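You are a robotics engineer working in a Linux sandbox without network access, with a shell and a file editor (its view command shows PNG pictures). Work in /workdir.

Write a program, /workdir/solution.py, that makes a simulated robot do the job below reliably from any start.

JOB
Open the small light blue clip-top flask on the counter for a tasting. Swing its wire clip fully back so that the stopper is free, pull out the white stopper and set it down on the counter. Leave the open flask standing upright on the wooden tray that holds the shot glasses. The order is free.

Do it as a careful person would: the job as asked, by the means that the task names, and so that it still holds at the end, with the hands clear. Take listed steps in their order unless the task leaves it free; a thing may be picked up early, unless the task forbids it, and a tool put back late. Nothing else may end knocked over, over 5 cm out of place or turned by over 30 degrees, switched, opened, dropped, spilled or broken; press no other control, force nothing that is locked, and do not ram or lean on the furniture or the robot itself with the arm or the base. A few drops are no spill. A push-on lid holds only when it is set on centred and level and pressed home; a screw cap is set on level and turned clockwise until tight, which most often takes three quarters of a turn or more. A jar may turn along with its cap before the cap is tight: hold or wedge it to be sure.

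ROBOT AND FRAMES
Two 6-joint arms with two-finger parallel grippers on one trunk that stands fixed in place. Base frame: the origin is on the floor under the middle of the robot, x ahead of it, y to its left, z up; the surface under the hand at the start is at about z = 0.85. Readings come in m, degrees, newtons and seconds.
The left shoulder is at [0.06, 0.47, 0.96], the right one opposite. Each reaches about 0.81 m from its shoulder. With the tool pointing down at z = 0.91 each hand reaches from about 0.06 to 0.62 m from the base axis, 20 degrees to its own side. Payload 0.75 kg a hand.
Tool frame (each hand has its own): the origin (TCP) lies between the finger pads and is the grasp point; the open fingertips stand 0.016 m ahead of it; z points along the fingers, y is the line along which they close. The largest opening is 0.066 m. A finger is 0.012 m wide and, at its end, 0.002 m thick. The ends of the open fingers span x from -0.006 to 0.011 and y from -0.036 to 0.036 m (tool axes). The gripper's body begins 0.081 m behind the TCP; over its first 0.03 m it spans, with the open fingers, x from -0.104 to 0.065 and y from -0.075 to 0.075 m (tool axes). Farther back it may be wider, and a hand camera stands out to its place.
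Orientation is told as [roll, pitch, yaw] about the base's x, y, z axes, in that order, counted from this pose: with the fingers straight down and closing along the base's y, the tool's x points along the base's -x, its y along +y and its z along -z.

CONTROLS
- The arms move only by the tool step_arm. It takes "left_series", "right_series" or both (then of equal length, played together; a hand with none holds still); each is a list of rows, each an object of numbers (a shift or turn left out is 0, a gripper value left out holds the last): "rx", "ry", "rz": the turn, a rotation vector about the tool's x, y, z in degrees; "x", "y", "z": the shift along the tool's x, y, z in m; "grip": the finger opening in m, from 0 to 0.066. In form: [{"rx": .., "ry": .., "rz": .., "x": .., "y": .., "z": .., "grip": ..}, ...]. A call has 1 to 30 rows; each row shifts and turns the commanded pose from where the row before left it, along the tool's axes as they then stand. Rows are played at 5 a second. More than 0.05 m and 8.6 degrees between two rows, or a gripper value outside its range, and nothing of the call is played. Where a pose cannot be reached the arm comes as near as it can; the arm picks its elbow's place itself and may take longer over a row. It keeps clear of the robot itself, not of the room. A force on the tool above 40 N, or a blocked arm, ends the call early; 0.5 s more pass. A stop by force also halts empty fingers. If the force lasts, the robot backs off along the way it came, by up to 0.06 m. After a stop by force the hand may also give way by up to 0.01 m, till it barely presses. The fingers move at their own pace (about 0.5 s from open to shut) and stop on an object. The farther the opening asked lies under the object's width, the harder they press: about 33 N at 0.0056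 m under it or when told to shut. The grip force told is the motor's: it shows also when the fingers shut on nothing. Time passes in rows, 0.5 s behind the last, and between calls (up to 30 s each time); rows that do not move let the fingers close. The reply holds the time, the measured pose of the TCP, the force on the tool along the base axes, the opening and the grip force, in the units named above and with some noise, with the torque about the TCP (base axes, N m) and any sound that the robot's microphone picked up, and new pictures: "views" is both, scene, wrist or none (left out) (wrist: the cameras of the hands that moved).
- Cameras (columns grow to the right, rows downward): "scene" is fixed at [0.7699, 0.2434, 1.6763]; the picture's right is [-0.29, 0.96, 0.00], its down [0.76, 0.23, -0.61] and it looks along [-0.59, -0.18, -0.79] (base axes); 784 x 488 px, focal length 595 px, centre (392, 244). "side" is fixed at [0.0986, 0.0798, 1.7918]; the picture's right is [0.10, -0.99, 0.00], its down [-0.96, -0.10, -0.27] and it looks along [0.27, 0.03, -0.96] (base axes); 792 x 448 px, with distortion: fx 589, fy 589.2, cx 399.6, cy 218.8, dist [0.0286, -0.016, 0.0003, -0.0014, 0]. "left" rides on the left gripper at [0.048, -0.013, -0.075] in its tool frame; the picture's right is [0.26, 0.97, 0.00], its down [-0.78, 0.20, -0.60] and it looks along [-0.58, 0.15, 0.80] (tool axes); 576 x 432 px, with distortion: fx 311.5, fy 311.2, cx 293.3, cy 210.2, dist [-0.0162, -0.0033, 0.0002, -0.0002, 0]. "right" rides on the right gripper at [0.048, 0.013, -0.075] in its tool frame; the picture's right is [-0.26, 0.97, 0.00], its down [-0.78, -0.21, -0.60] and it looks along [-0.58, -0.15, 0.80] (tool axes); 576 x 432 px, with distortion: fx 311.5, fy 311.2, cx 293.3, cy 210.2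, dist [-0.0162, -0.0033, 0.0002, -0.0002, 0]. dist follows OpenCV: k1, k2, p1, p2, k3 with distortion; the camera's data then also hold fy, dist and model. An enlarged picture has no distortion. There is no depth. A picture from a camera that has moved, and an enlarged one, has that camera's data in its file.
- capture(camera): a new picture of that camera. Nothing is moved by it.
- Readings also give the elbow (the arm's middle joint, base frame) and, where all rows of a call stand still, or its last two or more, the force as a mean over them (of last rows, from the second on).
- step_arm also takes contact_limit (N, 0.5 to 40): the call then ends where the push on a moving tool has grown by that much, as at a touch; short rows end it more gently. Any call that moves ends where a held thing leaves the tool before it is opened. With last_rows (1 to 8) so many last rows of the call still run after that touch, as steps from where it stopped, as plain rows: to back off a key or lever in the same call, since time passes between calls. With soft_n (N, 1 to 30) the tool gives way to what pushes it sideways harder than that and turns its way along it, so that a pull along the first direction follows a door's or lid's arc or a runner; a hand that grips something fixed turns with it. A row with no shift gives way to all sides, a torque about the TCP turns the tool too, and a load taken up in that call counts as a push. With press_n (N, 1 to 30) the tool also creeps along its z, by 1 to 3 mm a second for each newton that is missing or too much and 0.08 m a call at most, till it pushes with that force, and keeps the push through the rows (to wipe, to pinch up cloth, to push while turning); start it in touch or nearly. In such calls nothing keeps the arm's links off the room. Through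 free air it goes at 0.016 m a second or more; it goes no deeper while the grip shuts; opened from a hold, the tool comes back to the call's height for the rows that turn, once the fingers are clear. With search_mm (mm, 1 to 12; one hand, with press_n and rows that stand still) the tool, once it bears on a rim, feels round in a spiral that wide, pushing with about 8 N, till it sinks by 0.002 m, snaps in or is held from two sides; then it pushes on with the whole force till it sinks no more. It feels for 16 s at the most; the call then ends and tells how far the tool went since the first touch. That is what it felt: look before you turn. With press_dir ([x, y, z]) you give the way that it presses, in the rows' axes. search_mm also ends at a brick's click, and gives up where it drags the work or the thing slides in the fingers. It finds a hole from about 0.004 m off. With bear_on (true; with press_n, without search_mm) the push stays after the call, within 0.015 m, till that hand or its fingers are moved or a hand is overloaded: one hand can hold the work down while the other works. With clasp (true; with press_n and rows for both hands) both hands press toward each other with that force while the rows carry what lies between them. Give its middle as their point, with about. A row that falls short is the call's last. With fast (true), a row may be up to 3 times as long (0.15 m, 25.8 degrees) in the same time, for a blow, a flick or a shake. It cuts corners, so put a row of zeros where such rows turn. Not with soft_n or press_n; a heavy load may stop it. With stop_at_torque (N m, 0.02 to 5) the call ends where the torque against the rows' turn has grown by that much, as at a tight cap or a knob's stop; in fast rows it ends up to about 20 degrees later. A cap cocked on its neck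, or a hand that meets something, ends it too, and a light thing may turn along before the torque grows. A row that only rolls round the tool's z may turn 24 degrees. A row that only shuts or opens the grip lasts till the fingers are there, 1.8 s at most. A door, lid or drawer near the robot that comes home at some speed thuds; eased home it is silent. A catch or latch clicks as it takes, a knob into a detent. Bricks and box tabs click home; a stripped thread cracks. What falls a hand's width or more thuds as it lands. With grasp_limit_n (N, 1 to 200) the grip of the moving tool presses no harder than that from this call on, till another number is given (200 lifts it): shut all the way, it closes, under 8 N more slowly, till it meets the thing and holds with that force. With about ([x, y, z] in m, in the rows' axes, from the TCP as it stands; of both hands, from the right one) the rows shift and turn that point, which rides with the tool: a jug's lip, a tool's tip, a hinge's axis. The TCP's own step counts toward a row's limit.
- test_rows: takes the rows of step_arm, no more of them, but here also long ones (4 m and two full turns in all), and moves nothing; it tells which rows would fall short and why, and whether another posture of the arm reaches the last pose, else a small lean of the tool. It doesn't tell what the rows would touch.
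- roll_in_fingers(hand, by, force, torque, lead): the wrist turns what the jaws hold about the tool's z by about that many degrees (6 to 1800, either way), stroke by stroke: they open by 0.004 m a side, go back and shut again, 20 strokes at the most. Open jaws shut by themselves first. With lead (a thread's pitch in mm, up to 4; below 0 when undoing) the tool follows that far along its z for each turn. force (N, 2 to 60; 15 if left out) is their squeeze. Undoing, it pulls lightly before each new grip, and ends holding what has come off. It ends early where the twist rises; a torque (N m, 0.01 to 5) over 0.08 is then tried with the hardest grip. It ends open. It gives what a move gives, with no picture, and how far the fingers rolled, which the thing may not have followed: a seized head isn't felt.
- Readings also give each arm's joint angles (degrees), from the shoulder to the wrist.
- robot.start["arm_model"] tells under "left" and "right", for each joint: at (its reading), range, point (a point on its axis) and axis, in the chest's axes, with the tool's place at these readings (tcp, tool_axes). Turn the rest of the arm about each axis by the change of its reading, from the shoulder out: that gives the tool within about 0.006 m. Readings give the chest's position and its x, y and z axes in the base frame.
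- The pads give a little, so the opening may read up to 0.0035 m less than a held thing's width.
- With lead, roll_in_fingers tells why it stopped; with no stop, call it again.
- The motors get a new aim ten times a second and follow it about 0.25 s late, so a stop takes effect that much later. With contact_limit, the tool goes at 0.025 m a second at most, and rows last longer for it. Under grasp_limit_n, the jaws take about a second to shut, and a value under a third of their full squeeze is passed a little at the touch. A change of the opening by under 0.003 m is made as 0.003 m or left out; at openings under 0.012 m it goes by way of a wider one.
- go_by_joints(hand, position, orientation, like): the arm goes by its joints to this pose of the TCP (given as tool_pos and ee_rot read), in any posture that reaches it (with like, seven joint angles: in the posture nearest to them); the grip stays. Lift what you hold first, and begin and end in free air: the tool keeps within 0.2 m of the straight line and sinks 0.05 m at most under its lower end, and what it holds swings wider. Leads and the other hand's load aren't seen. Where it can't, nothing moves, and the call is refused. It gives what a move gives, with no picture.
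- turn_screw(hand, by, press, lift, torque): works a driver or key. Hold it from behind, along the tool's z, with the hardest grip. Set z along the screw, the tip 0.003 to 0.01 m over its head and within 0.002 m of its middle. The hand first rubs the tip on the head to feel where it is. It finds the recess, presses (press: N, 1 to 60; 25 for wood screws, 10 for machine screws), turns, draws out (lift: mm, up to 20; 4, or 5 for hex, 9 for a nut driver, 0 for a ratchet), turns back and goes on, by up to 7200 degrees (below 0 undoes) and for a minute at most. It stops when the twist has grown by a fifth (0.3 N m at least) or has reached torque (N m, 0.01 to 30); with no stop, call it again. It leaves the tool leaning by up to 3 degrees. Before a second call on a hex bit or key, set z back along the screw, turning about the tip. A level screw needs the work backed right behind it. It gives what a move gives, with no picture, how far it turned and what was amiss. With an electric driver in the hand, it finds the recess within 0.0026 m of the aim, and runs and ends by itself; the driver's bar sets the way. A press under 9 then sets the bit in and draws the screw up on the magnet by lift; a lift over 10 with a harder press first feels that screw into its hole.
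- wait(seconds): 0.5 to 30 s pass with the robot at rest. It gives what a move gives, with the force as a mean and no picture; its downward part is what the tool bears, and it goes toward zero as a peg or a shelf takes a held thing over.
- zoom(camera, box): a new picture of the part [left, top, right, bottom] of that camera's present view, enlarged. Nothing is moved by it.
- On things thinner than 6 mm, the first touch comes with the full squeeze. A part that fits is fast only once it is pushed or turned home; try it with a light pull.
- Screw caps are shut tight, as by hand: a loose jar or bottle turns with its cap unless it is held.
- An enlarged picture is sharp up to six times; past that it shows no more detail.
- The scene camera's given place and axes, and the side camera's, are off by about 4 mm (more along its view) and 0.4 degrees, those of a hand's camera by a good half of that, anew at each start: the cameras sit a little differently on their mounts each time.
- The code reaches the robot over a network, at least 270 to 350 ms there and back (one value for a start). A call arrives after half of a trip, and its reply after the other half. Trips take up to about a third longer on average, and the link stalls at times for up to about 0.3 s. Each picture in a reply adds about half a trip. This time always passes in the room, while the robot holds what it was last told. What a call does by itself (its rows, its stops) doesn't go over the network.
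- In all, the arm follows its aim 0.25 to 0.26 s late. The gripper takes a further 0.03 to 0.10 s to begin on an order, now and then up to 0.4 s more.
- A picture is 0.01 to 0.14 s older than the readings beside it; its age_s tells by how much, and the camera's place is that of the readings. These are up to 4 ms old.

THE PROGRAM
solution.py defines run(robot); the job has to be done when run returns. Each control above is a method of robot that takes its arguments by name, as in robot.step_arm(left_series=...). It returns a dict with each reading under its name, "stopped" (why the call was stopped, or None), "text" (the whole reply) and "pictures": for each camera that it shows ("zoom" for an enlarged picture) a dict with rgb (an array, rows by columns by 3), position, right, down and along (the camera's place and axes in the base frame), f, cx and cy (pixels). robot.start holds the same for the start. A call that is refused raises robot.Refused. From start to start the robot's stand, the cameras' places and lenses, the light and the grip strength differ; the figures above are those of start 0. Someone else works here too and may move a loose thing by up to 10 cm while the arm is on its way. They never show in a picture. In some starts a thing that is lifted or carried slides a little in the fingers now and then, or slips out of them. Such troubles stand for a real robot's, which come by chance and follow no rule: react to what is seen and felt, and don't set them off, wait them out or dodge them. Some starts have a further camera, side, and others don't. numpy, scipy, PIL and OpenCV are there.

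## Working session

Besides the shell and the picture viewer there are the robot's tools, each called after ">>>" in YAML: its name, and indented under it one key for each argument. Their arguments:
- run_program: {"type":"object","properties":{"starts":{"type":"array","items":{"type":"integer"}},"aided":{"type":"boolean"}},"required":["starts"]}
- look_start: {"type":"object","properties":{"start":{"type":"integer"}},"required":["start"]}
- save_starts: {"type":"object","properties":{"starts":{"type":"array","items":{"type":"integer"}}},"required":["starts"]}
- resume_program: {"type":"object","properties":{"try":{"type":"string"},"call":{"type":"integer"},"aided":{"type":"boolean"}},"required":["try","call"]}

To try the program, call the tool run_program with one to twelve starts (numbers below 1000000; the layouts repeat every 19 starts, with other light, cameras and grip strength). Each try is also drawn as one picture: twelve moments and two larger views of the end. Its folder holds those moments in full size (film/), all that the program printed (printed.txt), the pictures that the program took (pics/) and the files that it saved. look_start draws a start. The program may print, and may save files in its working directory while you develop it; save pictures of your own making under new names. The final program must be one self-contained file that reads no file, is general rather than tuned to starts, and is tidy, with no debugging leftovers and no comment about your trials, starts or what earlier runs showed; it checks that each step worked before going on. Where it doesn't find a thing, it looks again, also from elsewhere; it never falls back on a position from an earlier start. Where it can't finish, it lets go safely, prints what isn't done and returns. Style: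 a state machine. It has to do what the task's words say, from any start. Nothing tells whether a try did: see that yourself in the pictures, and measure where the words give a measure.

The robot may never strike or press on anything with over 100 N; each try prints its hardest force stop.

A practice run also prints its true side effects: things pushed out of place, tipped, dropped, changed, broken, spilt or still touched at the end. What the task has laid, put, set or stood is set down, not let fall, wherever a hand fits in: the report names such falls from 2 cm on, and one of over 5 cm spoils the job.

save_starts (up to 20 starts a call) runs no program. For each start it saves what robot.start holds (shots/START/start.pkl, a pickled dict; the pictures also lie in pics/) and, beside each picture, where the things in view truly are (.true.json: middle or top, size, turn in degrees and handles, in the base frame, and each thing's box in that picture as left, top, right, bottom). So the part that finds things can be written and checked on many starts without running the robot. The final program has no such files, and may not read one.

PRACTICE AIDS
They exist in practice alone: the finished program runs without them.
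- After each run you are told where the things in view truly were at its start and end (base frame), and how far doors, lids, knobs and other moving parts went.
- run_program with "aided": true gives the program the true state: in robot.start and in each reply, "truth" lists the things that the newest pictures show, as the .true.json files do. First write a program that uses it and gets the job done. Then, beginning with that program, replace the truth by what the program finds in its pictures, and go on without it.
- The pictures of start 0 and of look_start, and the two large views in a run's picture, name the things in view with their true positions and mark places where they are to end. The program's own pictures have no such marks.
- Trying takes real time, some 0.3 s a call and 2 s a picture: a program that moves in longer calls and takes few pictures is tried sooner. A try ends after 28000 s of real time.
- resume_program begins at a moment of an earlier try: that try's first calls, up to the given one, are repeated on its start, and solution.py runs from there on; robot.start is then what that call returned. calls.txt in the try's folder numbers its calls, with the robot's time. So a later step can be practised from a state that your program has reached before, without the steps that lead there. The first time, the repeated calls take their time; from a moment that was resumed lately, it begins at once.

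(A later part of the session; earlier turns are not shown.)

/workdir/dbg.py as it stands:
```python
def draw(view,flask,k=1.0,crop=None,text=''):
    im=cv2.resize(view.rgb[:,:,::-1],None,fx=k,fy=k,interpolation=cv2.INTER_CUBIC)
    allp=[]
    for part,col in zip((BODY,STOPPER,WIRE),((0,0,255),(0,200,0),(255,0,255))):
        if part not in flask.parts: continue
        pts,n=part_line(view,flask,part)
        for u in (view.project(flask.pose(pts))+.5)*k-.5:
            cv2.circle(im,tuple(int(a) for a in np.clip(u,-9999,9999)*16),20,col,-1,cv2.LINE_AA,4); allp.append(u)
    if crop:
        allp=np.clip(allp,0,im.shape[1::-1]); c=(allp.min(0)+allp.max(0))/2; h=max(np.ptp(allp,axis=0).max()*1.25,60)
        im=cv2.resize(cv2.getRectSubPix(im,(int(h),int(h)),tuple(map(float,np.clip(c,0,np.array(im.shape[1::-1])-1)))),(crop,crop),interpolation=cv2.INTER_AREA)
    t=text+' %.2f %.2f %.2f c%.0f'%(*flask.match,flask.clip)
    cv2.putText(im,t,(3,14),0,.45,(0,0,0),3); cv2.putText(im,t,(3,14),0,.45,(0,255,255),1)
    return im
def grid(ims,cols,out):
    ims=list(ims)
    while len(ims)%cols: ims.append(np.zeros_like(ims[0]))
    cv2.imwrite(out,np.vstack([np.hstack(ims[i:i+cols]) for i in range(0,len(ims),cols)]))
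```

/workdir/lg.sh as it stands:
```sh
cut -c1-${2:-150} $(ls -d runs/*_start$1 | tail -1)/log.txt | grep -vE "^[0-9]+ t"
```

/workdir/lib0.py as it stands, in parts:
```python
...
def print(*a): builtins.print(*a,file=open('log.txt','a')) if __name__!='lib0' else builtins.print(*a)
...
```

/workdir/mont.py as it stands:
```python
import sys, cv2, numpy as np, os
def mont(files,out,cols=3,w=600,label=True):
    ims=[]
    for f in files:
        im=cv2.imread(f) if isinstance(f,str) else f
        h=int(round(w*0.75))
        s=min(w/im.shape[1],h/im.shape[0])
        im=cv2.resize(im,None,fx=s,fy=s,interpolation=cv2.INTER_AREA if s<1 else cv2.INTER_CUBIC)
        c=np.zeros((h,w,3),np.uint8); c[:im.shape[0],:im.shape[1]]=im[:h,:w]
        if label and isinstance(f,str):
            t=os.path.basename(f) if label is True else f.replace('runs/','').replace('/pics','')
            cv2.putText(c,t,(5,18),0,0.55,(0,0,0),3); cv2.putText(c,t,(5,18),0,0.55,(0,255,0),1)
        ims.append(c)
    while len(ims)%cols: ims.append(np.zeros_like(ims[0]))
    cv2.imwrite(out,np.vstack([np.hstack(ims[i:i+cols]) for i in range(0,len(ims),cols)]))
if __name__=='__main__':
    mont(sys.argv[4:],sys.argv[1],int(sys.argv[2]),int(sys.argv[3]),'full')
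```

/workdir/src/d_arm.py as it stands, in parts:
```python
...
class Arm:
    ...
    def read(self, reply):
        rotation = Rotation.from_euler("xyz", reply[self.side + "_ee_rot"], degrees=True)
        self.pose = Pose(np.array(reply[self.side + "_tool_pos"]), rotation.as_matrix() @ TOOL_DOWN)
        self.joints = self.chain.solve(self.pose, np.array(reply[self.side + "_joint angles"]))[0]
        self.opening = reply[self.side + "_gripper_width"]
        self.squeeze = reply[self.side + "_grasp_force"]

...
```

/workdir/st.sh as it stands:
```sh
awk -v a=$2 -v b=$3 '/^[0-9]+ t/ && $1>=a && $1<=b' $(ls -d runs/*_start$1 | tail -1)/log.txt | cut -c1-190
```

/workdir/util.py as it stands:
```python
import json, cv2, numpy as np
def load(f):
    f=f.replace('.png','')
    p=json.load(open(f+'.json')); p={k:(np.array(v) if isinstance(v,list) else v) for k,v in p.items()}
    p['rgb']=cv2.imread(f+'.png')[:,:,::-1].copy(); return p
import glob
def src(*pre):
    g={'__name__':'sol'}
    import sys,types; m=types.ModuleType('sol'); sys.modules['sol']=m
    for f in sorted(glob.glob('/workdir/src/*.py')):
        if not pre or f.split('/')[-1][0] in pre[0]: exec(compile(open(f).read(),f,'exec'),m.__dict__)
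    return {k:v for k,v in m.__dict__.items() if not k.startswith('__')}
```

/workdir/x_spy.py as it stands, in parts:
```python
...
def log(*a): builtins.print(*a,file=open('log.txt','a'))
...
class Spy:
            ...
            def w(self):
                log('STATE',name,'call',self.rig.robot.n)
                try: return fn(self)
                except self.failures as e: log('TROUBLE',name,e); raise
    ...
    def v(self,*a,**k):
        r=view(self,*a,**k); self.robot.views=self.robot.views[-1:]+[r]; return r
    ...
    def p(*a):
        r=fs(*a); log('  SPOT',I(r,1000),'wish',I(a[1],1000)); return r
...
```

View /workdir/runs/025_start1/film.png

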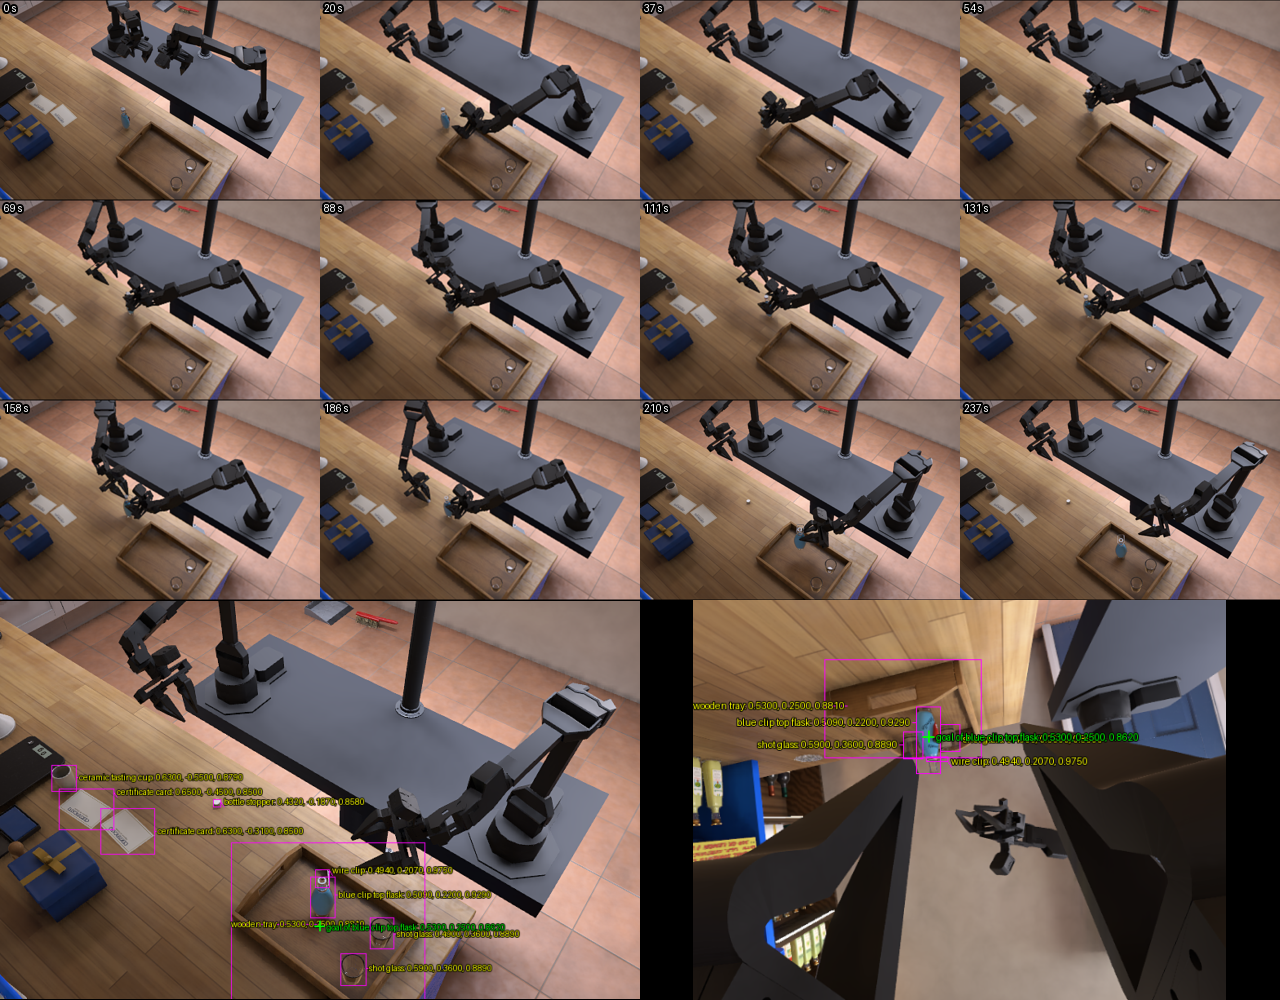

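```bash
cd /workdir && sh st.sh 1 23 40; sh st.sh 1 51 63;  sh st.sh 1 91 152
```

```text
23 t43 L10 [490 -26 1047] F[-1 -2 -11] w13.8 g28.7 | f[485 -10 1000] y-89 t1 c0.0 s[488 -10 1072] 
26 t46 L2 [493 -26 1048] F[-20 14 -6] w13.8 g28.0 | f[487 -10 1002] y-90 t0 c0.0 s[491 -10 1074] 
27 t48 L9 [408 -68 1051] F[18 -17 -1] w13.8 g28.0 | f[403 -52 1004] y-89 t0 c0.0 s[406 -51 1076] 
28 t51 L6 [408 -68 1002] F[0 -2 5] w13.8 g28.2 | f[403 -51 955] y-89 t0 c0.0 s[406 -51 1027] 
31 t54 L3 [410 -68 983] F[2 -4 4] w13.8 g28.2 | f[405 -51 936] y-90 t1 c0.0 s[408 -52 1007] 
32 t55 L2 [410 -68 980] F[2 -3 4] w13.8 g28.6 | f[405 -51 933] y-90 t1 c0.0 s[408 -52 1005] 
33 t56 L2 [410 -68 977] F[2 -3 4] w13.8 g28.6 | f[405 -51 930] y-90 t1 c0.0 s[407 -51 1002] 
34 t58 L2 [410 -68 973] F[2 -1 4] w13.8 g28.1 | f[405 -51 926] y-90 t1 c0.0 s[407 -51 998] 
35 t59 L2 [410 -68 971] F[3 -2 4] w13.8 g28.2 | f[405 -51 924] y-90 t1 c0.0 s[407 -51 995] 
36 t60 L2 [410 -69 967] F[1 -1 4] w13.8 g28.2 | f[405 -52 920] y-90 t1 c0.0 s[408 -52 992] 
37 t62 L2 [410 -69 967] F[2 -2 6] w13.8 g28.1 | f[405 -52 920] y-90 t1 c0.0 s[408 -52 992] 
38 t63 L2 [410 -70 967] F[2 -1 6] w13.8 g28.3 | f[406 -52 920] y-90 t1 c0.0 s[408 -53 992] 
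39 t64 L2 [411 -70 968] F[3 -2 8] w13.8 g28.3 | f[406 -53 920] y-89 t1 c0.0 s[409 -53 992] 
40 t65 R2 [391 -269 1089] F[-9 -1 -3] w58.0 g0.1 | f[406 -53 920] y-89 t1 c0.0 s[409 -53 992] 
51 t80 R2 [380 -55 1013] F[3 1 6] w58.0 g0.1 | f[406 -53 920] y-89 t1 c0.0 s[409 -53 992] 
52 t81 R2 [380 -54 1011] F[4 3 7] w58.0 g0.0 | f[406 -53 920] y-89 t1 c0.0 s[409 -53 992] 
53 t82 R2 [381 -53 1010] F[6 3 9] w58.0 g0.0 | f[406 -53 920] y-89 t1 c0.0 s[409 -53 992] 
54 t84 R2 [382 -53 1010] F[7 4 11] w58.0 g0.1 | f[406 -53 920] y-89 t1 c0.0 s[409 -53 992] 
55 t85 R2 [382 -52 1010] F[6 4 12] w58.0 g0.4 | f[406 -53 920] y-89 t1 c0.0 s[409 -53 992] 
56 t88 L7 [413 -69 968] F[-2 -3 -0] w13.8 g28.8 R7 [376 -48 1010] F[4 4 2] w58.4 g1.5 | f[407 -52 920] y-89 t0 c0.1 s[411 -52 991] 
57 t89 L3 [413 -69 968] F[-13 3 -1] w13.8 g28.4 R3 [376 -48 1010] F[3 -2 -0] w58.7 g2.1 | f[407 -52 920] y-89 t0 c0.1 s[411 -52 991] 
58 t90 L3 [413 -69 967] F[-16 3 -3] w13.8 g27.7 R3 [376 -48 1010] F[15 8 5] w59.1 g3.3 | f[408 -52 920] y-89 t0 c0.2 s[411 -52 991] 
59 t92 L3 [416 -67 968] F[-7 -6 -1] w13.8 g28.0 R3 [376 -47 1011] F[12 6 2] w59.6 g4.8 | f[413 -50 920] y-88 t4 c0.3 s[412 -50 992] 
60 t93 L3 [416 -67 967] F[-8 -5 -2] w13.8 g28.3 R3 [375 -47 1011] F[14 5 2] w59.8 g6.3 | f[414 -49 920] y-88 t4 c0.4 s[412 -50 992] 
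61 t95 L3 [422 -64 968] F[-7 -8 -1] w13.8 g28.4 R3 [372 -45 1010] F[15 6 2] w59.8 g5.9 | f[419 -47 920] y-87 t4 c15.1 s[418 -47 992] 
62 t97 L8 [422 -64 968] F[-2 1 -4] w13.6 g28.0 R8 [373 -46 1010] F[-6 -6 -5] w58.2 g0.8 | f[419 -47 920] y-87 t4 c14.6 s[418 -47 992] 
63 t99 R5 [404 -78 1023] F[-14 -8 -5] w58.0 g0.0 | f[419 -47 920] y-87 t4 c14.3 s[418 -47 992] 
91 t134 R2 [402 -72 1020] F[16 11 1] w40.0 g0.1 | f[425 -48 920] y-85 t1 c14.2 s[429 -49 992] 
92 t141 R27 [372 -54 973] F[2 2 6] w40.0 g0.1 | f[425 -48 920] y-85 t1 c83.5 s[429 -49 992] 
93 t142 R2 [372 -54 972] F[3 2 7] w40.0 g0.1 | f[425 -48 920] y-85 t1 c85.0 s[429 -49 992] 
94 t143 R2 [372 -53 971] F[3 3 8] w40.0 g0.4 | f[425 -48 920] y-85 t1 c85.0 s[429 -49 992] 
95 t145 R2 [372 -52 970] F[4 2 9] w40.0 g0.0 | f[425 -48 920] y-85 t1 c85.0 s[429 -49 992] 
96 t147 R7 [422 -76 1025] F[-15 -10 -6] w40.0 g0.1 | f[425 -48 920] y-85 t1 c85.0 s[428 -49 992] 
99 t150 R3 [424 -58 1014] F[-12 -12 -3] w40.0 g0.1 | f[425 -48 920] y-85 t1 c85.0 s[428 -49 992] 
102 t153 R3 [424 -48 1003] F[-13 -12 -2] w40.0 g0.0 | f[425 -48 920] y-85 t1 c85.0 s[428 -49 992] 
105 t158 R2 [424 -46 1003] F[-9 -8 -0] w18.4 g7.5 | f[425 -48 920] y-84 t1 c85.0 s[429 -49 992] 
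106 t159 R2 [424 -46 1003] F[-11 -7 1] w17.7 g32.6 | f[425 -48 920] y-84 t1 c85.0 s[429 -49 992] 
107 t161 L6 [426 -39 947] F[6 -6 4] w25.8 g31.3 R6 [424 -46 1003] F[3 2 -4] w17.7 g31.9 | f[425 -48 920] y-84 t1 c85.0 s[429 -49 992] 
108 t162 L2 [426 -39 947] F[4 -2 4] w25.8 g31.4 R2 [423 -45 1003] F[-5 -6 -10] w17.7 g32.4 | f[425 -48 920] y-84 t1 c85.0 s[428 -49 992] 
109 t164 L2 [426 -39 947] F[8 -8 7] w25.8 g31.1 R2 [424 -45 1003] F[-5 -4 -11] w17.7 g31.9 | f[425 -48 920] y-84 t0 c85.0 s[428 -48 992] 
110 t165 L2 [426 -39 947] F[6 -4 8] w25.8 g31.7 R2 [424 -45 1003] F[-3 -4 -14] w17.7 g32.1 | f[425 -48 920] y-84 t0 c85.0 s[428 -48 992] 
111 t166 L2 [426 -38 946] F[5 -4 8] w25.8 g31.6 R2 [424 -40 1020] F[1 0 -7] w17.9 g32.5 | f[425 -47 920] y-84 t0 c85.0 s[429 -44 1009]  heard: pop
112 t169 L8 [426 -38 946] F[2 -2 -2] w25.8 g31.6 R8 [424 -39 1021] F[9 5 2] w17.9 g32.2 | f[425 -47 920] y-84 t0 c85.0 s[429 -42 1009] 
113 t174 R21 [420 -189 888] F[3 1 6] w17.9 g32.6 | f[425 -47 920] y-84 t0 c85.0 s[429 -189 879] 
114 t175 R2 [421 -189 885] F[1 -1 6] w17.9 g32.3 | f[425 -47 920] y-84 t0 c85.0 s[430 -189 876] 
115 t176 R2 [421 -189 882] F[3 0 5] w17.9 g32.9 | f[425 -47 920] y-84 t0 c85.0 s[430 -189 873] 
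116 t178 R2 [421 -189 879] F[4 1 6] w17.9 g32.8 | f[425 -47 920] y-84 t0 c85.0 s[430 -189 870] 
117 t179 R2 [421 -189 876] F[4 0 5] w17.9 g32.3 | f[425 -47 920] y-84 t0 c85.0 s[430 -189 867] 
118 t180 R2 [421 -189 873] F[2 -1 5] w17.9 g32.3 | f[425 -47 920] y-84 t0 c85.0 s[430 -189 864] 
119 t182 R2 [422 -189 870] F[3 0 5] w17.9 g32.5 | f[425 -47 920] y-84 t0 c85.0 s[431 -189 861] 
120 t183 R2 [421 -188 868] F[3 -0 6] w17.9 g32.5 | f[425 -47 920] y-84 t0 c85.0 s[431 -189 859] 
121 t184 R2 [422 -189 867] F[2 -2 10] w17.9 g32.7 | f[425 -47 920] y-84 t0 c85.0 s[431 -189 858] 
122 t186 R2 [422 -188 867] F[1 -2 13] w17.9 g32.6 | f[425 -47 920] y-84 t0 c85.0 s[431 -189 858] 
123 t187 R2 [422 -187 866] F[2 -2 16] w17.9 g32.3 | f[425 -47 920] y-84 t1 c85.0 s[432 -188 858] 
124 t189 R5 [422 -187 867] F[-2 -4 -0] w17.9 g32.3 | f[425 -47 920] y-83 t0 c85.0 s[432 -188 858] 
125 t190 R2 [422 -187 866] F[-2 -2 -1] w26.0 g0.2 | f[425 -47 920] y-83 t0 c85.0 s[432 -187 858] 
126 t192 R2 [422 -186 866] F[-1 -1 -2] w39.8 g0.1 | f[425 -47 920] y-83 t0 c85.0 s[432 -187 858] 
127 t194 R5 [422 -186 926] F[-1 0 -9] w39.8 g0.2 | f[425 -47 920] y-83 t0 c85.0 s[432 -187 858] 
128 t198 R18 [388 -270 1091] F[15 4 3] w39.8 g0.1 | f[425 -47 920] y-83 t0 c85.0 s[432 -187 858] 
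129 t201 L9 [425 -36 1028] F[-1 -0 -11] w25.8 g31.3 | f[424 -46 1003] y-84 t0 c85.0 s[432 -187 858] 
132 t204 L2 [423 -36 1029] F[15 -13 -4] w25.8 g31.8 | f[422 -45 1004] y-81 t0 c85.0 s[432 -187 858] 
133 t210 L24 [506 223 1029] F[15 -7 -3] w25.8 g31.9 | f[509 215 1003] y-55 t1 c85.0 s[432 -187 858] 
136 t214 L5 [508 224 991] F[2 -2 5] w25.8 g31.9 | f[511 217 965] y-56 t1 c85.0 s[432 -187 858] 
139 t217 L3 [504 226 968] F[2 0 4] w25.5 g30.9 | f[507 219 939] y-51 t1 c85.0 s[432 -187 858] 
140 t218 L2 [504 226 966] F[1 -1 5] w25.5 g31.0 | f[508 219 935] y-51 t1 c85.0 s[432 -187 858] 
141 t220 L2 [504 226 962] F[1 -2 5] w25.5 g31.2 | f[507 219 932] y-51 t1 c85.0 s[432 -187 858] 
142 t221 L2 [504 227 959] F[2 -1 5] w25.5 g30.9 | f[508 219 929] y-51 t1 c85.0 s[432 -187 858] 
143 t222 L2 [504 227 959] F[1 -1 6] w25.5 g31.5 | f[508 219 929] y-51 t1 c85.0 s[432 -187 858] 
144 t224 L2 [505 226 959] F[2 0 8] w25.5 g31.4 | f[508 219 929] y-51 t1 c85.0 s[432 -187 858] 
145 t225 L2 [505 226 959] F[1 -0 9] w25.5 g31.5 | f[509 218 929] y-51 t1 c85.0 s[432 -187 858] 
146 t227 L5 [506 226 959] F[3 -0 -1] w25.5 g31.0 | f[509 219 929] y-51 t1 c85.0 s[432 -187 858] 
147 t228 L2 [506 226 959] F[2 1 -2] w33.6 g0.0 | f[509 220 929] y-50 t0 c84.8 s[432 -187 858] 
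148 t230 L2 [506 226 959] F[1 0 -3] w65.5 g0.1 | f[509 220 929] y-50 t0 c84.8 s[432 -187 858] 
149 t232 L7 [480 254 960] F[13 -6 -5] w65.5 g0.1 | f[509 220 929] y-50 t0 c84.8 s[432 -187 858] 
152 t237 L10 [459 274 1094] F[0 -3 -9] w65.5 g0.0 | f[509 220 929] y-50 t0 c84.8 s[432 -187 858] 
```

>>> run_program:
  starts: [9,10,11,12,13,15]
  aided: true

```text
start 9: the program ran to its end; ended at 647 s after 442 calls; force stops 0; side effects: none; picture: runs/026_start9/film.png
truly, at the start (base frame, m): wire clip middle [0.49, -0.01, 0.988], turned to 0.0 degrees (shut 0.0, open 85.0); blue clip top flask middle [0.486, -0.01, 0.92], turned -90.0 degrees; wooden tray middle [0.53, 0.25, 0.881], turned -90.0 degrees; bottle stopper middle [0.49, -0.01, 0.991], turned -90.0 degrees; shot glass middle [0.49, 0.36, 0.889], turned -90.0 degrees
truly, at the end (base frame, m): wire clip middle [0.442, -0.062, 0.967], turned to 83.1 degrees (shut 0.0, open 85.0); blue clip top flask middle [0.463, -0.059, 0.92], turned -82.0 degrees; wooden tray middle [0.53, 0.25, 0.881], turned -90.0 degrees; bottle stopper middle [0.466, -0.058, 0.991], turned -82.0 degrees; certificate card middle [0.63, -0.31, 0.85], its own corners [[0.599, -0.243, 0.85], [0.586, -0.369, 0.85], [0.661, -0.377, 0.85], [0.674, -0.251, 0.85]], 100% lying open; certificate card middle [0.65, -0.45, 0.85], its own corners [[0.608, -0.389, 0.85], [0.617, -0.516, 0.85], [0.692, -0.511, 0.85], [0.683, -0.384, 0.85]], 100% lying open; shot glass middle [0.49, 0.36, 0.889], turned -90.0 degrees; ceramic tasting cup middle [0.63, -0.55, 0.879], turned -90.0 degrees; shot glass middle [0.59, 0.36, 0.889], turned -90.0 degrees
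truly, parts that move: wire clip turns from 0 (shut) to 85 (open) degrees: 0 at the start, 0 to 85 on the way, 83.1 at the end; top base unit drawer slides from 0 (shut) to 475 (open) mm: 0 at the start, 0 to 0 on the way, 0 at the end
Not finished (the fingers slid off the stopper): the stopper is not out; the stopper is not set down on the counter; the flask is not standing on the tray

start 10: the program ran to its end; ended at 292 s after 195 calls; force stops 0; side effects: none; picture: runs/026_start10/film.png
truly, at the start (base frame, m): wire clip middle [0.44, -0.06, 0.988], turned to 0.0 degrees (shut 0.0, open 85.0); blue clip top flask middle [0.436, -0.06, 0.92], turned -90.0 degrees; wooden tray middle [0.48, 0.2, 0.881], turned -90.0 degrees; bottle stopper middle [0.44, -0.06, 0.991], turned -90.0 degrees; kitchen scale tare button middle [0.554, -0.805, 0.869], slid to -0.0 (shut 0.0, open 0.002); shot glass middle [0.44, 0.31, 0.889], turned -90.0 degrees; ceramic tasting cup middle [0.58, -0.6, 0.879], turned -90.0 degrees; kitchen scale middle [0.64, -0.75, 0.859], turned -90.0 degrees; funnel middle [0.58, -0.96, 0.912], turned -60.0 degrees; shot glass middle [0.54, 0.31, 0.889], turned -90.0 degrees; certificate card middle [0.6, -0.5, 0.85], its own corners [[0.558, -0.439, 0.85], [0.566, -0.566, 0.85], [0.642, -0.561, 0.85], [0.633, -0.434, 0.85]], 100% lying open
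truly, at the end (base frame, m): wire clip middle [0.449, 0.153, 0.975], turned to 83.6 degrees (shut 0.0, open 85.0); blue clip top flask middle [0.466, 0.163, 0.929], turned -59.0 degrees; wooden tray middle [0.48, 0.2, 0.881], turned -90.0 degrees; shot glass middle [0.44, 0.31, 0.889], turned -90.0 degrees; shot glass middle [0.54, 0.31, 0.889], turned -90.0 degrees; bottle stopper middle [0.457, -0.202, 0.858], turned -82.0 degrees; certificate card middle [0.58, -0.36, 0.85], its own corners [[0.549, -0.293, 0.85], [0.535, -0.419, 0.85], [0.611, -0.427, 0.85], [0.624, -0.301, 0.85]], 100% lying open; top base unit drawer middle [0.479, -0.405, 0.735], slid to 0.0 (shut 0.0, open 0.475); certificate card middle [0.6, -0.5, 0.85], its own corners [[0.558, -0.439, 0.85], [0.566, -0.566, 0.85], [0.642, -0.561, 0.85], [0.633, -0.434, 0.85]], 100% lying open; box lid middle [0.77, -0.34, 0.947], turned -95.0 degrees; ceramic tasting cup middle [0.58, -0.6, 0.879], turned -90.0 degrees; gift box middle [0.77, -0.34, 0.898], turned -95.0 degrees
truly, parts that move: wire clip turns from 0 (shut) to 85 (open) degrees: 0 at the start, 0 to 85 on the way, 83.6 at the end; kitchen scale tare button slides from 0 (shut) to 2 (open) mm: -0 at the start, -0 to -0 on the way, -0 at the end; top base unit drawer slides from 0 (shut) to 475 (open) mm: 0 at the start, 0 to 0 on the way, 0 at the end; second base unit drawer slides from 0 (shut) to 475 (open) mm: 0 at the start, 0 to 0 on the way, 0 at the end

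start 11: the program ran to its end; ended at 227 s after 144 calls; force stops 0; side effects: none; picture: runs/026_start11/film.png
truly, at the start (base frame, m): wire clip middle [0.44, -0.06, 0.988], turned to 0.0 degrees (shut 0.0, open 85.0); blue clip top flask middle [0.436, -0.06, 0.92], turned -90.0 degrees; wooden tray middle [0.48, 0.2, 0.881], turned -90.0 degrees; bottle stopper middle [0.44, -0.06, 0.991], turned -90.0 degrees; shot glass middle [0.44, 0.31, 0.889], turned -90.0 degrees; shot glass middle [0.54, 0.31, 0.889], turned -90.0 degrees; certificate card middle [0.58, -0.36, 0.85], its own corners [[0.549, -0.293, 0.85], [0.535, -0.419, 0.85], [0.611, -0.427, 0.85], [0.624, -0.301, 0.85]], 100% lying open
truly, at the end (base frame, m): wire clip middle [0.466, 0.149, 0.975], turned to 85.0 degrees (shut 0.0, open 85.0); blue clip top flask middle [0.484, 0.157, 0.929], turned -67.0 degrees; wooden tray middle [0.48, 0.2, 0.881], turned -90.0 degrees; shot glass middle [0.44, 0.31, 0.889], turned -90.0 degrees; shot glass middle [0.54, 0.31, 0.889], turned -90.0 degrees; bottle stopper middle [0.467, -0.19, 0.858], turned -83.0 degrees; certificate card middle [0.58, -0.36, 0.85], its own corners [[0.549, -0.293, 0.85], [0.535, -0.419, 0.85], [0.611, -0.427, 0.85], [0.624, -0.301, 0.85]], 100% lying open; certificate card middle [0.6, -0.5, 0.85], its own corners [[0.558, -0.439, 0.85], [0.566, -0.566, 0.85], [0.642, -0.561, 0.85], [0.633, -0.434, 0.85]], 100% lying open; box lid middle [0.77, -0.34, 0.947], turned -95.0 degrees; ceramic tasting cup middle [0.58, -0.6, 0.879], turned -90.0 degrees; gift box middle [0.77, -0.34, 0.898], turned -95.0 degrees
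truly, parts that move: wire clip turns from 0 (shut) to 85 (open) degrees: 0 at the start, 0 to 85 on the way, 85 at the end

start 12: the program ran to its end; ended at 236 s after 153 calls; force stops 0; side effects: none; picture: runs/026_start12/film.png
truly, at the start (base frame, m): wire clip middle [0.44, -0.06, 0.988], turned to 0.0 degrees (shut 0.0, open 85.0); blue clip top flask middle [0.436, -0.06, 0.92], turned -90.0 degrees; wooden tray middle [0.48, 0.2, 0.881], turned -90.0 degrees; bottle stopper middle [0.44, -0.06, 0.991], turned -90.0 degrees; shot glass middle [0.44, 0.31, 0.889], turned -90.0 degrees; shot glass middle [0.54, 0.31, 0.889], turned -90.0 degrees; certificate card middle [0.58, -0.36, 0.85], its own corners [[0.549, -0.293, 0.85], [0.536, -0.419, 0.85], [0.611, -0.427, 0.85], [0.624, -0.301, 0.85]], 100% lying open
truly, at the end (base frame, m): wire clip middle [0.464, 0.128, 0.975], turned to 85.0 degrees (shut 0.0, open 85.0); blue clip top flask middle [0.482, 0.138, 0.929], turned -62.0 degrees; wooden tray middle [0.48, 0.2, 0.881], turned -90.0 degrees; shot glass middle [0.44, 0.31, 0.889], turned -90.0 degrees; shot glass middle [0.54, 0.31, 0.889], turned -90.0 degrees; bottle stopper middle [0.498, -0.18, 0.858], turned -80.0 degrees; certificate card middle [0.58, -0.36, 0.85], its own corners [[0.549, -0.293, 0.85], [0.536, -0.419, 0.85], [0.611, -0.427, 0.85], [0.624, -0.301, 0.85]], 100% lying open; certificate card middle [0.6, -0.5, 0.85], its own corners [[0.558, -0.439, 0.85], [0.567, -0.566, 0.85], [0.642, -0.561, 0.85], [0.633, -0.434, 0.85]], 100% lying open; top base unit drawer middle [0.479, -0.405, 0.735], slid to 0.0 (shut 0.0, open 0.475); box lid middle [0.77, -0.34, 0.947], turned -95.0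 degrees; gift box middle [0.77, -0.34, 0.898], turned -95.0 degrees; ceramic tasting cup middle [0.58, -0.6, 0.879], turned -90.0 degrees
truly, parts that move: wire clip turns from 0 (shut) to 85 (open) degrees: 0 at the start, 0 to 85 on the way, 85 at the end; top base unit drawer slides from 0 (shut) to 475 (open) mm: 0 at the start, 0 to 0 on the way, 0 at the end; second base unit drawer slides from 0 (shut) to 475 (open) mm: 0 at the start, 0 to 0 on the way, 0 at the end

start 13: the program ran to its end; ended at 222 s after 135 calls; force stops 0; side effects: none; picture: runs/026_start13/film.png
truly, at the start (base frame, m): wire clip middle [0.44, -0.06, 0.988], turned to 0.0 degrees (shut 0.0, open 85.0); blue clip top flask middle [0.436, -0.06, 0.92], turned -90.0 degrees; wooden tray middle [0.48, 0.2, 0.881], turned -90.0 degrees; bottle stopper middle [0.44, -0.06, 0.991], turned -90.0 degrees; kitchen scale tare button middle [0.554, -0.805, 0.869], slid to -0.0 (shut 0.0, open 0.002); shot glass middle [0.44, 0.31, 0.889], turned -90.0 degrees; ceramic tasting cup middle [0.58, -0.6, 0.879], turned -90.0 degrees; kitchen scale middle [0.64, -0.75, 0.859], turned -90.0 degrees; funnel middle [0.58, -0.96, 0.912], turned -60.0 degrees; shot glass middle [0.54, 0.31, 0.889], turned -90.0 degrees; certificate card middle [0.6, -0.5, 0.85], its own corners [[0.558, -0.439, 0.85], [0.566, -0.566, 0.85], [0.642, -0.561, 0.85], [0.633, -0.434, 0.85]], 100% lying open
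truly, at the end (base frame, m): wire clip middle [0.457, 0.154, 0.975], turned to 85.0 degrees (shut 0.0, open 85.0); blue clip top flask middle [0.475, 0.163, 0.929], turned -63.0 degrees; wooden tray middle [0.48, 0.2, 0.881], turned -90.0 degrees; shot glass middle [0.44, 0.31, 0.889], turned -90.0 degrees; shot glass middle [0.54, 0.31, 0.889], turned -90.0 degrees; bottle stopper middle [0.473, -0.199, 0.858], turned -80.0 degrees; certificate card middle [0.58, -0.36, 0.85], its own corners [[0.549, -0.293, 0.85], [0.535, -0.419, 0.85], [0.611, -0.427, 0.85], [0.624, -0.301, 0.85]], 100% lying open; certificate card middle [0.6, -0.5, 0.85], its own corners [[0.558, -0.439, 0.85], [0.566, -0.566, 0.85], [0.642, -0.561, 0.85], [0.633, -0.434, 0.85]], 100% lying open; box lid middle [0.77, -0.34, 0.947], turned -95.0 degrees; ceramic tasting cup middle [0.58, -0.6, 0.879], turned -90.0 degrees; gift box middle [0.77, -0.34, 0.898], turned -95.0 degrees
truly, parts that move: wire clip turns from 0 (shut) to 85 (open) degrees: 0 at the start, 0 to 85 on the way, 85 at the end; kitchen scale tare button slides from 0 (shut) to 2 (open) mm: -0 at the start, -0 to -0 on the way, -0 at the end

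start 15: the program ran to its end; ended at 256 s after 168 calls; force stops 0; side effects: none; picture: runs/026_start15/film.png
truly, at the start (base frame, m): wire clip middle [0.44, -0.06, 0.988], turned to 0.0 degrees (shut 0.0, open 85.0); blue clip top flask middle [0.436, -0.06, 0.92], turned -90.0 degrees; wooden tray middle [0.48, 0.2, 0.881], turned -90.0 degrees; bottle stopper middle [0.44, -0.06, 0.991], turned -90.0 degrees; shot glass middle [0.44, 0.31, 0.889], turned -90.0 degrees; shot glass middle [0.54, 0.31, 0.889], turned -90.0 degrees; certificate card middle [0.58, -0.36, 0.85], its own corners [[0.549, -0.293, 0.85], [0.536, -0.419, 0.85], [0.611, -0.427, 0.85], [0.624, -0.301, 0.85]], 100% lying open
truly, at the end (base frame, m): wire clip middle [0.459, 0.153, 0.975], turned to 85.0 degrees (shut 0.0, open 85.0); blue clip top flask middle [0.475, 0.165, 0.929], turned -52.0 degrees; wooden tray middle [0.48, 0.2, 0.881], turned -90.0 degrees; shot glass middle [0.44, 0.31, 0.889], turned -90.0 degrees; shot glass middle [0.54, 0.31, 0.889], turned -90.0 degrees; bottle stopper middle [0.472, -0.203, 0.858], turned -79.0 degrees; certificate card middle [0.58, -0.36, 0.85], its own corners [[0.549, -0.293, 0.85], [0.536, -0.419, 0.85], [0.611, -0.427, 0.85], [0.624, -0.301, 0.85]], 100% lying open; certificate card middle [0.6, -0.5, 0.85], its own corners [[0.558, -0.439, 0.85], [0.567, -0.566, 0.85], [0.642, -0.561, 0.85], [0.633, -0.434, 0.85]], 100% lying open; box lid middle [0.77, -0.34, 0.947], turned -95.0 degrees; ceramic tasting cup middle [0.58, -0.6, 0.879], turned -90.0 degrees; gift box middle [0.77, -0.34, 0.898], turned -95.0 degrees
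truly, parts that move: wire clip turns from 0 (shut) to 85 (open) degrees: 0 at the start, 0 to 85 on the way, 85 at the end
```

```bash
cd /workdir && cat > sm.py <<'EOF'
import sys,glob,re
for d in sorted(glob.glob('runs/%s_start*'%sys.argv[1]),key=lambda d:int(d.split('start')[1])):
    L=open(d+'/log.txt').read().split('\n'); o=[]
    for l in L:
        if l.startswith('STATE'): w=l.split(); o.append(''.join(p[:3].title() for p in w[1].split('_'))+w[3])
        elif l.startswith('TROUBLE'): o.append('<<'+l[8:70]+'>>')
        elif 'FLASK' in l: o.append(re.sub("[',]",'',l[8:]))
        elif 'TRAY' in l: o.append('T('+l[7:].replace(' 850','')+')')
        elif 'heard' in l: o.append('*'+l.split('heard')[1][2:22]+'*')
        elif 'stopped' in l: o.append('!stop'+l.split()[0])
    print(d[5:],' '.join(o))
EOF
python3 sm.py 026
```

```text
026_start9 Sur0 (487 -9 850 178 31 68 39) T(534 250 0 0.41) App6 HolNec14 Pre25 RelCat46 HolBod79 SwiCli94 HolBod105 SwiCli120 HolBod131 SwiCli148 HolBod159 SwiCli174 HolBod185 SwiCli201 HolBod212 SwiCli229 PulSto240 !stop260 <<pull_stopper the fingers slid off the stopper>> Rec261 Sur273 (449 -57 850 -176 35 83 51) T(534 248 0 0.34) App279 HolBod287 Pre298 SwiCli302 PulSto316 !stop335 <<pull_stopper the fingers slid off the stopper>> Rec336 Sur347 (458 -56 850 -177 31 52 49) T(532 248 0 0.34) App353 HolBod361 Pre373 SwiCli377 PulSto389 !stop407 <<pull_stopper the fingers slid off the stopper>> Rec408 Sur420 (464 -57 850 -173 34 82 52) T(532 248 0 0.33) App426 Rec434
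026_start10 Sur0 (437 -61 850 -178 43 86 52) T(490 202 0 0.29) App6 HolNec15 Pre34 RelCat38 <<release_catch the right camera does not find the flask where i>> Rec41 Sur54 (446 -64 850 -180 59 65 36) T(484 200 0 0.22) App60 HolNec68 Pre78 RelCat82 HolBod111 SwiCli130 PulSto143 *pop* LaySto157 Car169 T(482 202 0 0.29) Ins191
026_start11 Sur0 (439 -60 850 -180 24 81 52) T(490 202 0 0.37) App6 HolNec14 Pre23 RelCat27 HolBod57 SwiCli75 PulSto88 *pop* LaySto102 Car116 T(490 204 0 0.35) Ins140
026_start12 Sur0 (444 -60 850 180 42 88 46) T(486 194 0 0.37) App6 HolNec14 Pre25 RelCat29 HolBod65 SwiCli80 PulSto91 *pop* LaySto107 Car124 T(486 196 0 0.37) Ins149
026_start13 Sur0 (436 -63 850 -176 48 47 28) T(484 198 0 0.42) App5 HolNec14 Pre23 RelCat27 HolBod53 SwiCli70 PulSto83 *pop* LaySto96 Car109 T(482 198 0 0.37) Ins131
026_start15 Sur0 (435 -63 850 -178 51 50 27) T(484 198 0 0.40) App6 HolNec14 Pre21 RelCat25 HolBod52 SwiCli69 HolBod86 SwiCli102 PulSto114 *pop* LaySto127 Car143 T(486 198 0 0.33) Ins164
```

```bash
cd /workdir && sh lg.sh 9 | sed -n '/hold_body call 79/,/hold_body call 159/p'; sh lg.sh 9 | sed -n '/hold_body call 212/,/recover call 261/p'; sh st.sh 9 90 104; sh st.sh 9 230 264
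```

```text
STATE hold_body call 79
  look 84 l d [-1.2 -1.5 0.4] r [0.5 -0.3 -2.0] m 81 32 48 clip 15 tool [0.0 19.3 119.1] h84
  look 87 l d [-0.9 -3.2 1.8] r [-1.1 -0.2 -0.7] m 75 57 37 clip 15 tool [-0.3 -21.7 100.0] h99
  look 90 l d [0.6 -1.1 0.6] r [-0.1 -0.4 -0.4] m 77 48 41 clip 15 tool [1.5 -10.1 95.8] h99
STATE swing_clip call 94
  look 98 r d [6.9 -9.2 -0.7] r [3.6 2.9 2.9] m 48 63 27 clip 11 tool [11.6 24.0 179.3] h-96
  look 105 r d [1.7 1.9 1.3] r [0.6 0.9 0.4] m 54 68 13 clip 11 tool [2.8 37.0 176.3] h-92
STATE hold_body call 105
  look 110 l d [0.2 -1.1 0.2] r [-1.0 0.0 -0.3] m 79 57 22 clip 11 tool [-0.1 -10.1 96.7] h100
  look 113 l d [-0.5 0.4 -0.4] r [0.3 0.5 -0.8] m 76 58 22 clip 11 tool [1.6 -16.7 95.2] h99
  look 116 l d [0.5 -0.8 0.5] r [-0.0 -0.3 -0.0] m 78 58 15 clip 11 tool [1.8 -9.7 91.0] h99
STATE swing_clip call 120
  look 124 r d [0.4 -2.7 -0.1] r [0.5 -1.0 1.0] m 50 68 15 clip 11 tool [0.1 32.0 177.4] h-90
  look 131 r d [0.1 0.8 0.4] r [-0.1 -0.1 0.2] m 55 70 13 clip 11 tool [1.4 36.2 177.5] h-90
STATE hold_body call 131
  look 136 l d [3.4 -0.5 -0.2] r [0.0 -0.2 1.9] m 80 55 19 clip 11 tool [3.2 -8.5 90.5] h97
  look 139 l d [0.0 -0.4 0.3] r [-0.5 0.0 -1.1] m 78 55 19 clip 11 tool [2.7 -19.6 91.2] h99
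  look 144 l d [0.4 -0.2 -0.1] r [-0.0 -0.1 -0.1] m 80 57 19 clip 11 tool [1.5 -8.8 90.3] h99
STATE swing_clip call 148
  look 152 r d [2.7 -0.4 -0.3] r [0.0 0.1 2.2] m 53 67 15 clip 11 tool [4.6 34.6 177.8] h-92
  look 159 r d [-0.6 1.5 0.9] r [-0.7 -0.0 0.2] m 53 68 12 clip 11 tool [0.7 36.8 176.6] h-90
STATE hold_body call 159
STATE hold_body call 212
  look 217 l d [0.8 -1.2 0.5] r [-1.0 -0.6 1.7] m 76 51 14 clip 11 tool [0.1 -9.7 95.3] h96
  look 220 l d [-0.2 1.5 -1.0] r [1.1 0.7 -0.1] m 74 54 11 clip 11 tool [0.3 -15.8 91.0] h98
  look 225 l d [0.4 -0.2 -0.1] r [0.2 0.1 -0.1] m 74 55 12 clip 11 tool [1.6 -9.0 87.7] h99
STATE swing_clip call 229
  look 233 r d [0.4 0.2 -0.4] r [-0.1 -1.1 1.2] m 53 66 10 clip 11 tool [0.7 34.9 179.0] h-91
  look 240 r d [-0.2 -0.1 -0.1] r [-0.3 0.2 0.3] m 50 65 12 clip 90 tool [-0.6 34.7 177.6] h-91
STATE pull_stopper call 240
  look 243 r d [0.4 -2.0 -0.4] r [-0.2 -0.1 0.9] m 39 56 28 clip 90 tool [-0.2 11.7 169.4] h-91
  look 246 r d [0.4 -7.0 0.9] r [-0.1 0.6 -0.1] m 25 43 50 clip 90 tool [-0.5 -4.3 158.1] h-91
  look 249 r d [-0.0 1.3 0.4] r [-0.8 0.5 -0.2] m 36 48 42 clip 90 tool [-0.4 4.5 159.6] h-92
TROUBLE pull_stopper the fingers slid off the stopper
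STATE recover call 261
91 t131 L2 [428 -52 940] F[-10 10 3] w26.7 g6.8 | f[434 -55 920] y-86 t0 c13.5 s[438 -55 991] 
92 t132 L2 [428 -52 940] F[-4 3 3] w26.2 g21.9 | f[434 -56 920] y-85 t0 c13.5 s[438 -56 992] 
93 t133 L2 [428 -52 940] F[-2 2 6] w26.0 g22.0 | f[434 -56 920] y-85 t0 c13.5 s[438 -56 992] 
94 t134 L2 [428 -53 941] F[0 2 7] w26.0 g21.4 | f[434 -56 920] y-85 t1 c13.5 s[438 -57 992] 
95 t136 R2 [426 -87 1030] F[16 12 2] w40.0 g0.2 | f[434 -56 920] y-85 t1 c13.5 s[438 -57 992] 
96 t137 R2 [428 -78 1030] F[-8 -8 -6] w40.0 g0.0 | f[434 -57 920] y-85 t1 c13.5 s[438 -57 992] 
99 t140 R2 [418 -81 1025] F[17 12 3] w40.0 g0.0 | f[434 -57 920] y-85 t1 c13.5 s[438 -57 992] 
100 t146 R27 [392 -55 985] F[3 -1 10] w40.0 g0.0 | f[435 -56 920] y-84 t1 c81.1 s[439 -56 992] 
101 t147 R2 [393 -55 985] F[1 -1 9] w40.0 g0.1 | f[435 -56 920] y-84 t1 c81.3 s[439 -56 992] 
102 t149 R2 [394 -54 985] F[1 -1 12] w39.9 g0.1 | f[435 -56 920] y-84 t1 c81.8 s[440 -55 992] 
103 t151 R7 [438 -90 1027] F[-17 -8 -4] w40.0 g0.0 | f[435 -56 920] y-84 t1 c81.8 s[440 -56 992] 
230 t330 R2 [453 -93 1030] F[-19 -8 -4] w40.0 g0.1 | f[445 -61 920] y-83 t0 c85.0 s[449 -61 991] 
231 t331 R2 [454 -94 1030] F[-19 -9 -5] w40.0 g0.1 | f[445 -61 920] y-83 t0 c85.0 s[449 -61 991] 
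234 t334 R3 [436 -90 1025] F[21 10 1] w40.0 g0.0 | f[445 -61 920] y-83 t0 c85.0 s[449 -61 991] 
235 t340 R27 [403 -67 983] F[4 1 8] w40.0 g0.1 | f[446 -61 920] y-83 t0 c85.0 s[449 -61 991] 
236 t341 R2 [403 -67 983] F[1 0 8] w39.8 g0.1 | f[446 -61 920] y-83 t0 c85.0 s[449 -60 991] 
237 t343 R2 [404 -67 983] F[2 -1 10] w39.8 g0.0 | f[446 -61 920] y-83 t0 c85.0 s[449 -60 991] 
238 t345 R7 [455 -93 1029] F[-20 -9 -4] w40.0 g0.0 | f[446 -61 920] y-83 t0 c85.0 s[449 -61 991] 
241 t348 R3 [452 -71 1023] F[-18 -12 -3] w40.0 g0.0 | f[446 -61 920] y-83 t0 c85.0 s[449 -61 991] 
244 t351 R3 [451 -61 1014] F[1 -0 4] w40.0 g0.0 | f[446 -61 920] y-83 t0 c85.0 s[449 -61 991] 
247 t354 R2 [452 -69 1016] F[20 13 0] w40.0 g0.1 | f[446 -61 920] y-83 t0 c85.0 s[449 -61 991] 
250 t358 R2 [452 -70 1015] F[11 7 0] w18.8 g6.9 | f[445 -61 920] y-84 t0 c85.0 s[449 -61 991] 
251 t359 R2 [452 -70 1015] F[10 6 0] w18.2 g21.9 | f[445 -61 920] y-84 t0 c85.0 s[449 -61 991] 
252 t360 L3 [436 -59 932] F[2 -3 5] w31.2 g21.5 R3 [452 -70 1015] F[2 2 -3] w18.2 g21.3 | f[445 -61 920] y-84 t0 c85.0 s[449 -61 991] 
253 t362 L3 [437 -59 932] F[-4 2 5] w31.2 g21.9 R3 [452 -69 1016] F[3 3 -5] w18.2 g21.6 | f[446 -61 920] y-84 t0 c85.0 s[449 -61 992] 
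254 t363 L3 [436 -59 932] F[-2 1 7] w31.2 g21.2 R3 [452 -69 1016] F[2 1 -9] w18.2 g21.8 | f[446 -61 920] y-84 t0 c85.0 s[449 -61 992] 
255 t365 L3 [437 -59 932] F[-1 0 10] w31.2 g21.4 R3 [452 -69 1016] F[0 3 -10] w18.2 g21.7 | f[446 -61 920] y-84 t0 c85.0 s[449 -60 992] 
256 t366 L3 [437 -59 933] F[6 -7 10] w31.2 g20.9 R3 [452 -70 1017] F[-4 -0 -12] w18.2 g21.9 | f[446 -61 921] y-83 t0 c85.0 s[449 -61 992] 
257 t367 L3 [437 -58 932] F[6 -6 14] w31.2 g21.5 R3 [452 -70 1017] F[-5 -3 -16] w18.2 g21.9 | f[446 -60 920] y-83 t0 c85.0 s[449 -60 992] 
258 t369 L3 [438 -58 932] F[6 -6 14] w31.2 g21.5 R3 [453 -69 1018] F[2 3 -16] w18.1 g22.0 | f[447 -60 920] y-83 t0 c85.0 s[450 -60 992] 
259 t370 L3 [438 -58 932] F[2 -1 16] w31.2 g21.3 R3 [453 -69 1018] F[-2 -0 -21] w18.1 g21.3 | f[447 -59 920] y-83 t0 c85.0 s[450 -59 992] 
260 t372 L3 [438 -57 931] F[-2 2 -1] w31.4 g21.2 R3 [455 -67 1050] F[-1 -0 -0] w0.0 g17.1 | f[447 -59 920] y-84 t0 c85.0 s[450 -59 991] stopped in row 3 (right hand): the held thing left the
261 t374 L6 [438 -58 932] F[-3 1 -8] w31.4 g21.9 R6 [456 -67 1053] F[14 8 -2] w0.0 g16.2 | f[447 -59 920] y-83 t0 c85.0 s[451 -58 992] 
262 t375 L2 [438 -58 931] F[-3 2 -8] w31.4 g21.1 R2 [456 -67 1053] F[-1 -0 -10] w0.0 g17.1 | f[447 -59 920] y-83 t0 c85.0 s[451 -58 992] 
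263 t376 R2 [456 -67 1055] F[14 7 -1] w0.0 g16.7 | f[447 -59 920] y-83 t0 c85.0 s[451 -58 992] 
264 t378 R2 [456 -67 1055] F[8 5 -5] w8.0 g0.1 | f[447 -59 920] y-83 t0 c85.0 s[451 -58 992] 
```

```bash
cd /workdir && ls runs/026_start9/look*.png | tr '\n' ' ' | sed 's/runs.026_start9.look//g'; python3 mont.py tmp/m.png 3 520 runs/026_start9/pics/{105_right,106_zoom,131_right,132_zoom,240_right,241_zoom}.png 2>&1 | tail -1; ls runs/026_start9/pics | grep -E "^(10[0-9]|23[0-9]|24[0-9]).*png" | tr '\n' ' '
```

```text
010.png 014.png 017.png 021.png 028.png 033.png 046.png 049.png 052.png 055.png 074.png 076.png 084.png 087.png 090.png 098.png 105.png 110.png 113.png 116.png 124.png 131.png 136.png 139.png 144.png 152.png 159.png 164.png 167.png 170.png 178.png 185.png 190.png 193.png 197.png 205.png 212.png 217.png 220.png 225.png 233.png 240.png 243.png 246.png 249.png 283.png 287.png 290.png 294.png 302.png 306.png 316.png 319.png 322.png 357.png 361.png 364.png 369.png 377.png 381.png 389.png 392.png 395.png 430.png 434.png AttributeError: 'NoneType' object has no attribute 'shape'
101_left.png 102_zoom.png 104_left.png 105_zoom.png 108_left.png 109_zoom.png 237_right.png 238_zoom.png 245_right.png 246_zoom.png 
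```

```bash
cd /workdir && cat > sh.py <<'EOF'
import sys
from util import *; globals().update(src('abcd')); exec(open('dbg.py').read())
from t12 import L
from mont import mont
ims=[]
for a in sys.argv[2:]:
    d,vs,fl,tool=L('runs/%s/look%03d.pkl'%(sys.argv[1],int(a))) if a.isdigit() else L(a)
    ims+=[np.ascontiguousarray(v.rgb[::-1,::-1,::-1]) for v in vs]
mont(ims[0::2]+ims[1::2],'tmp/m.png',len(ims)//2,1560//max(3,len(ims)//2))
EOF
python3 sh.py 026_start9 98 105 249
```

```text
(no output)
```

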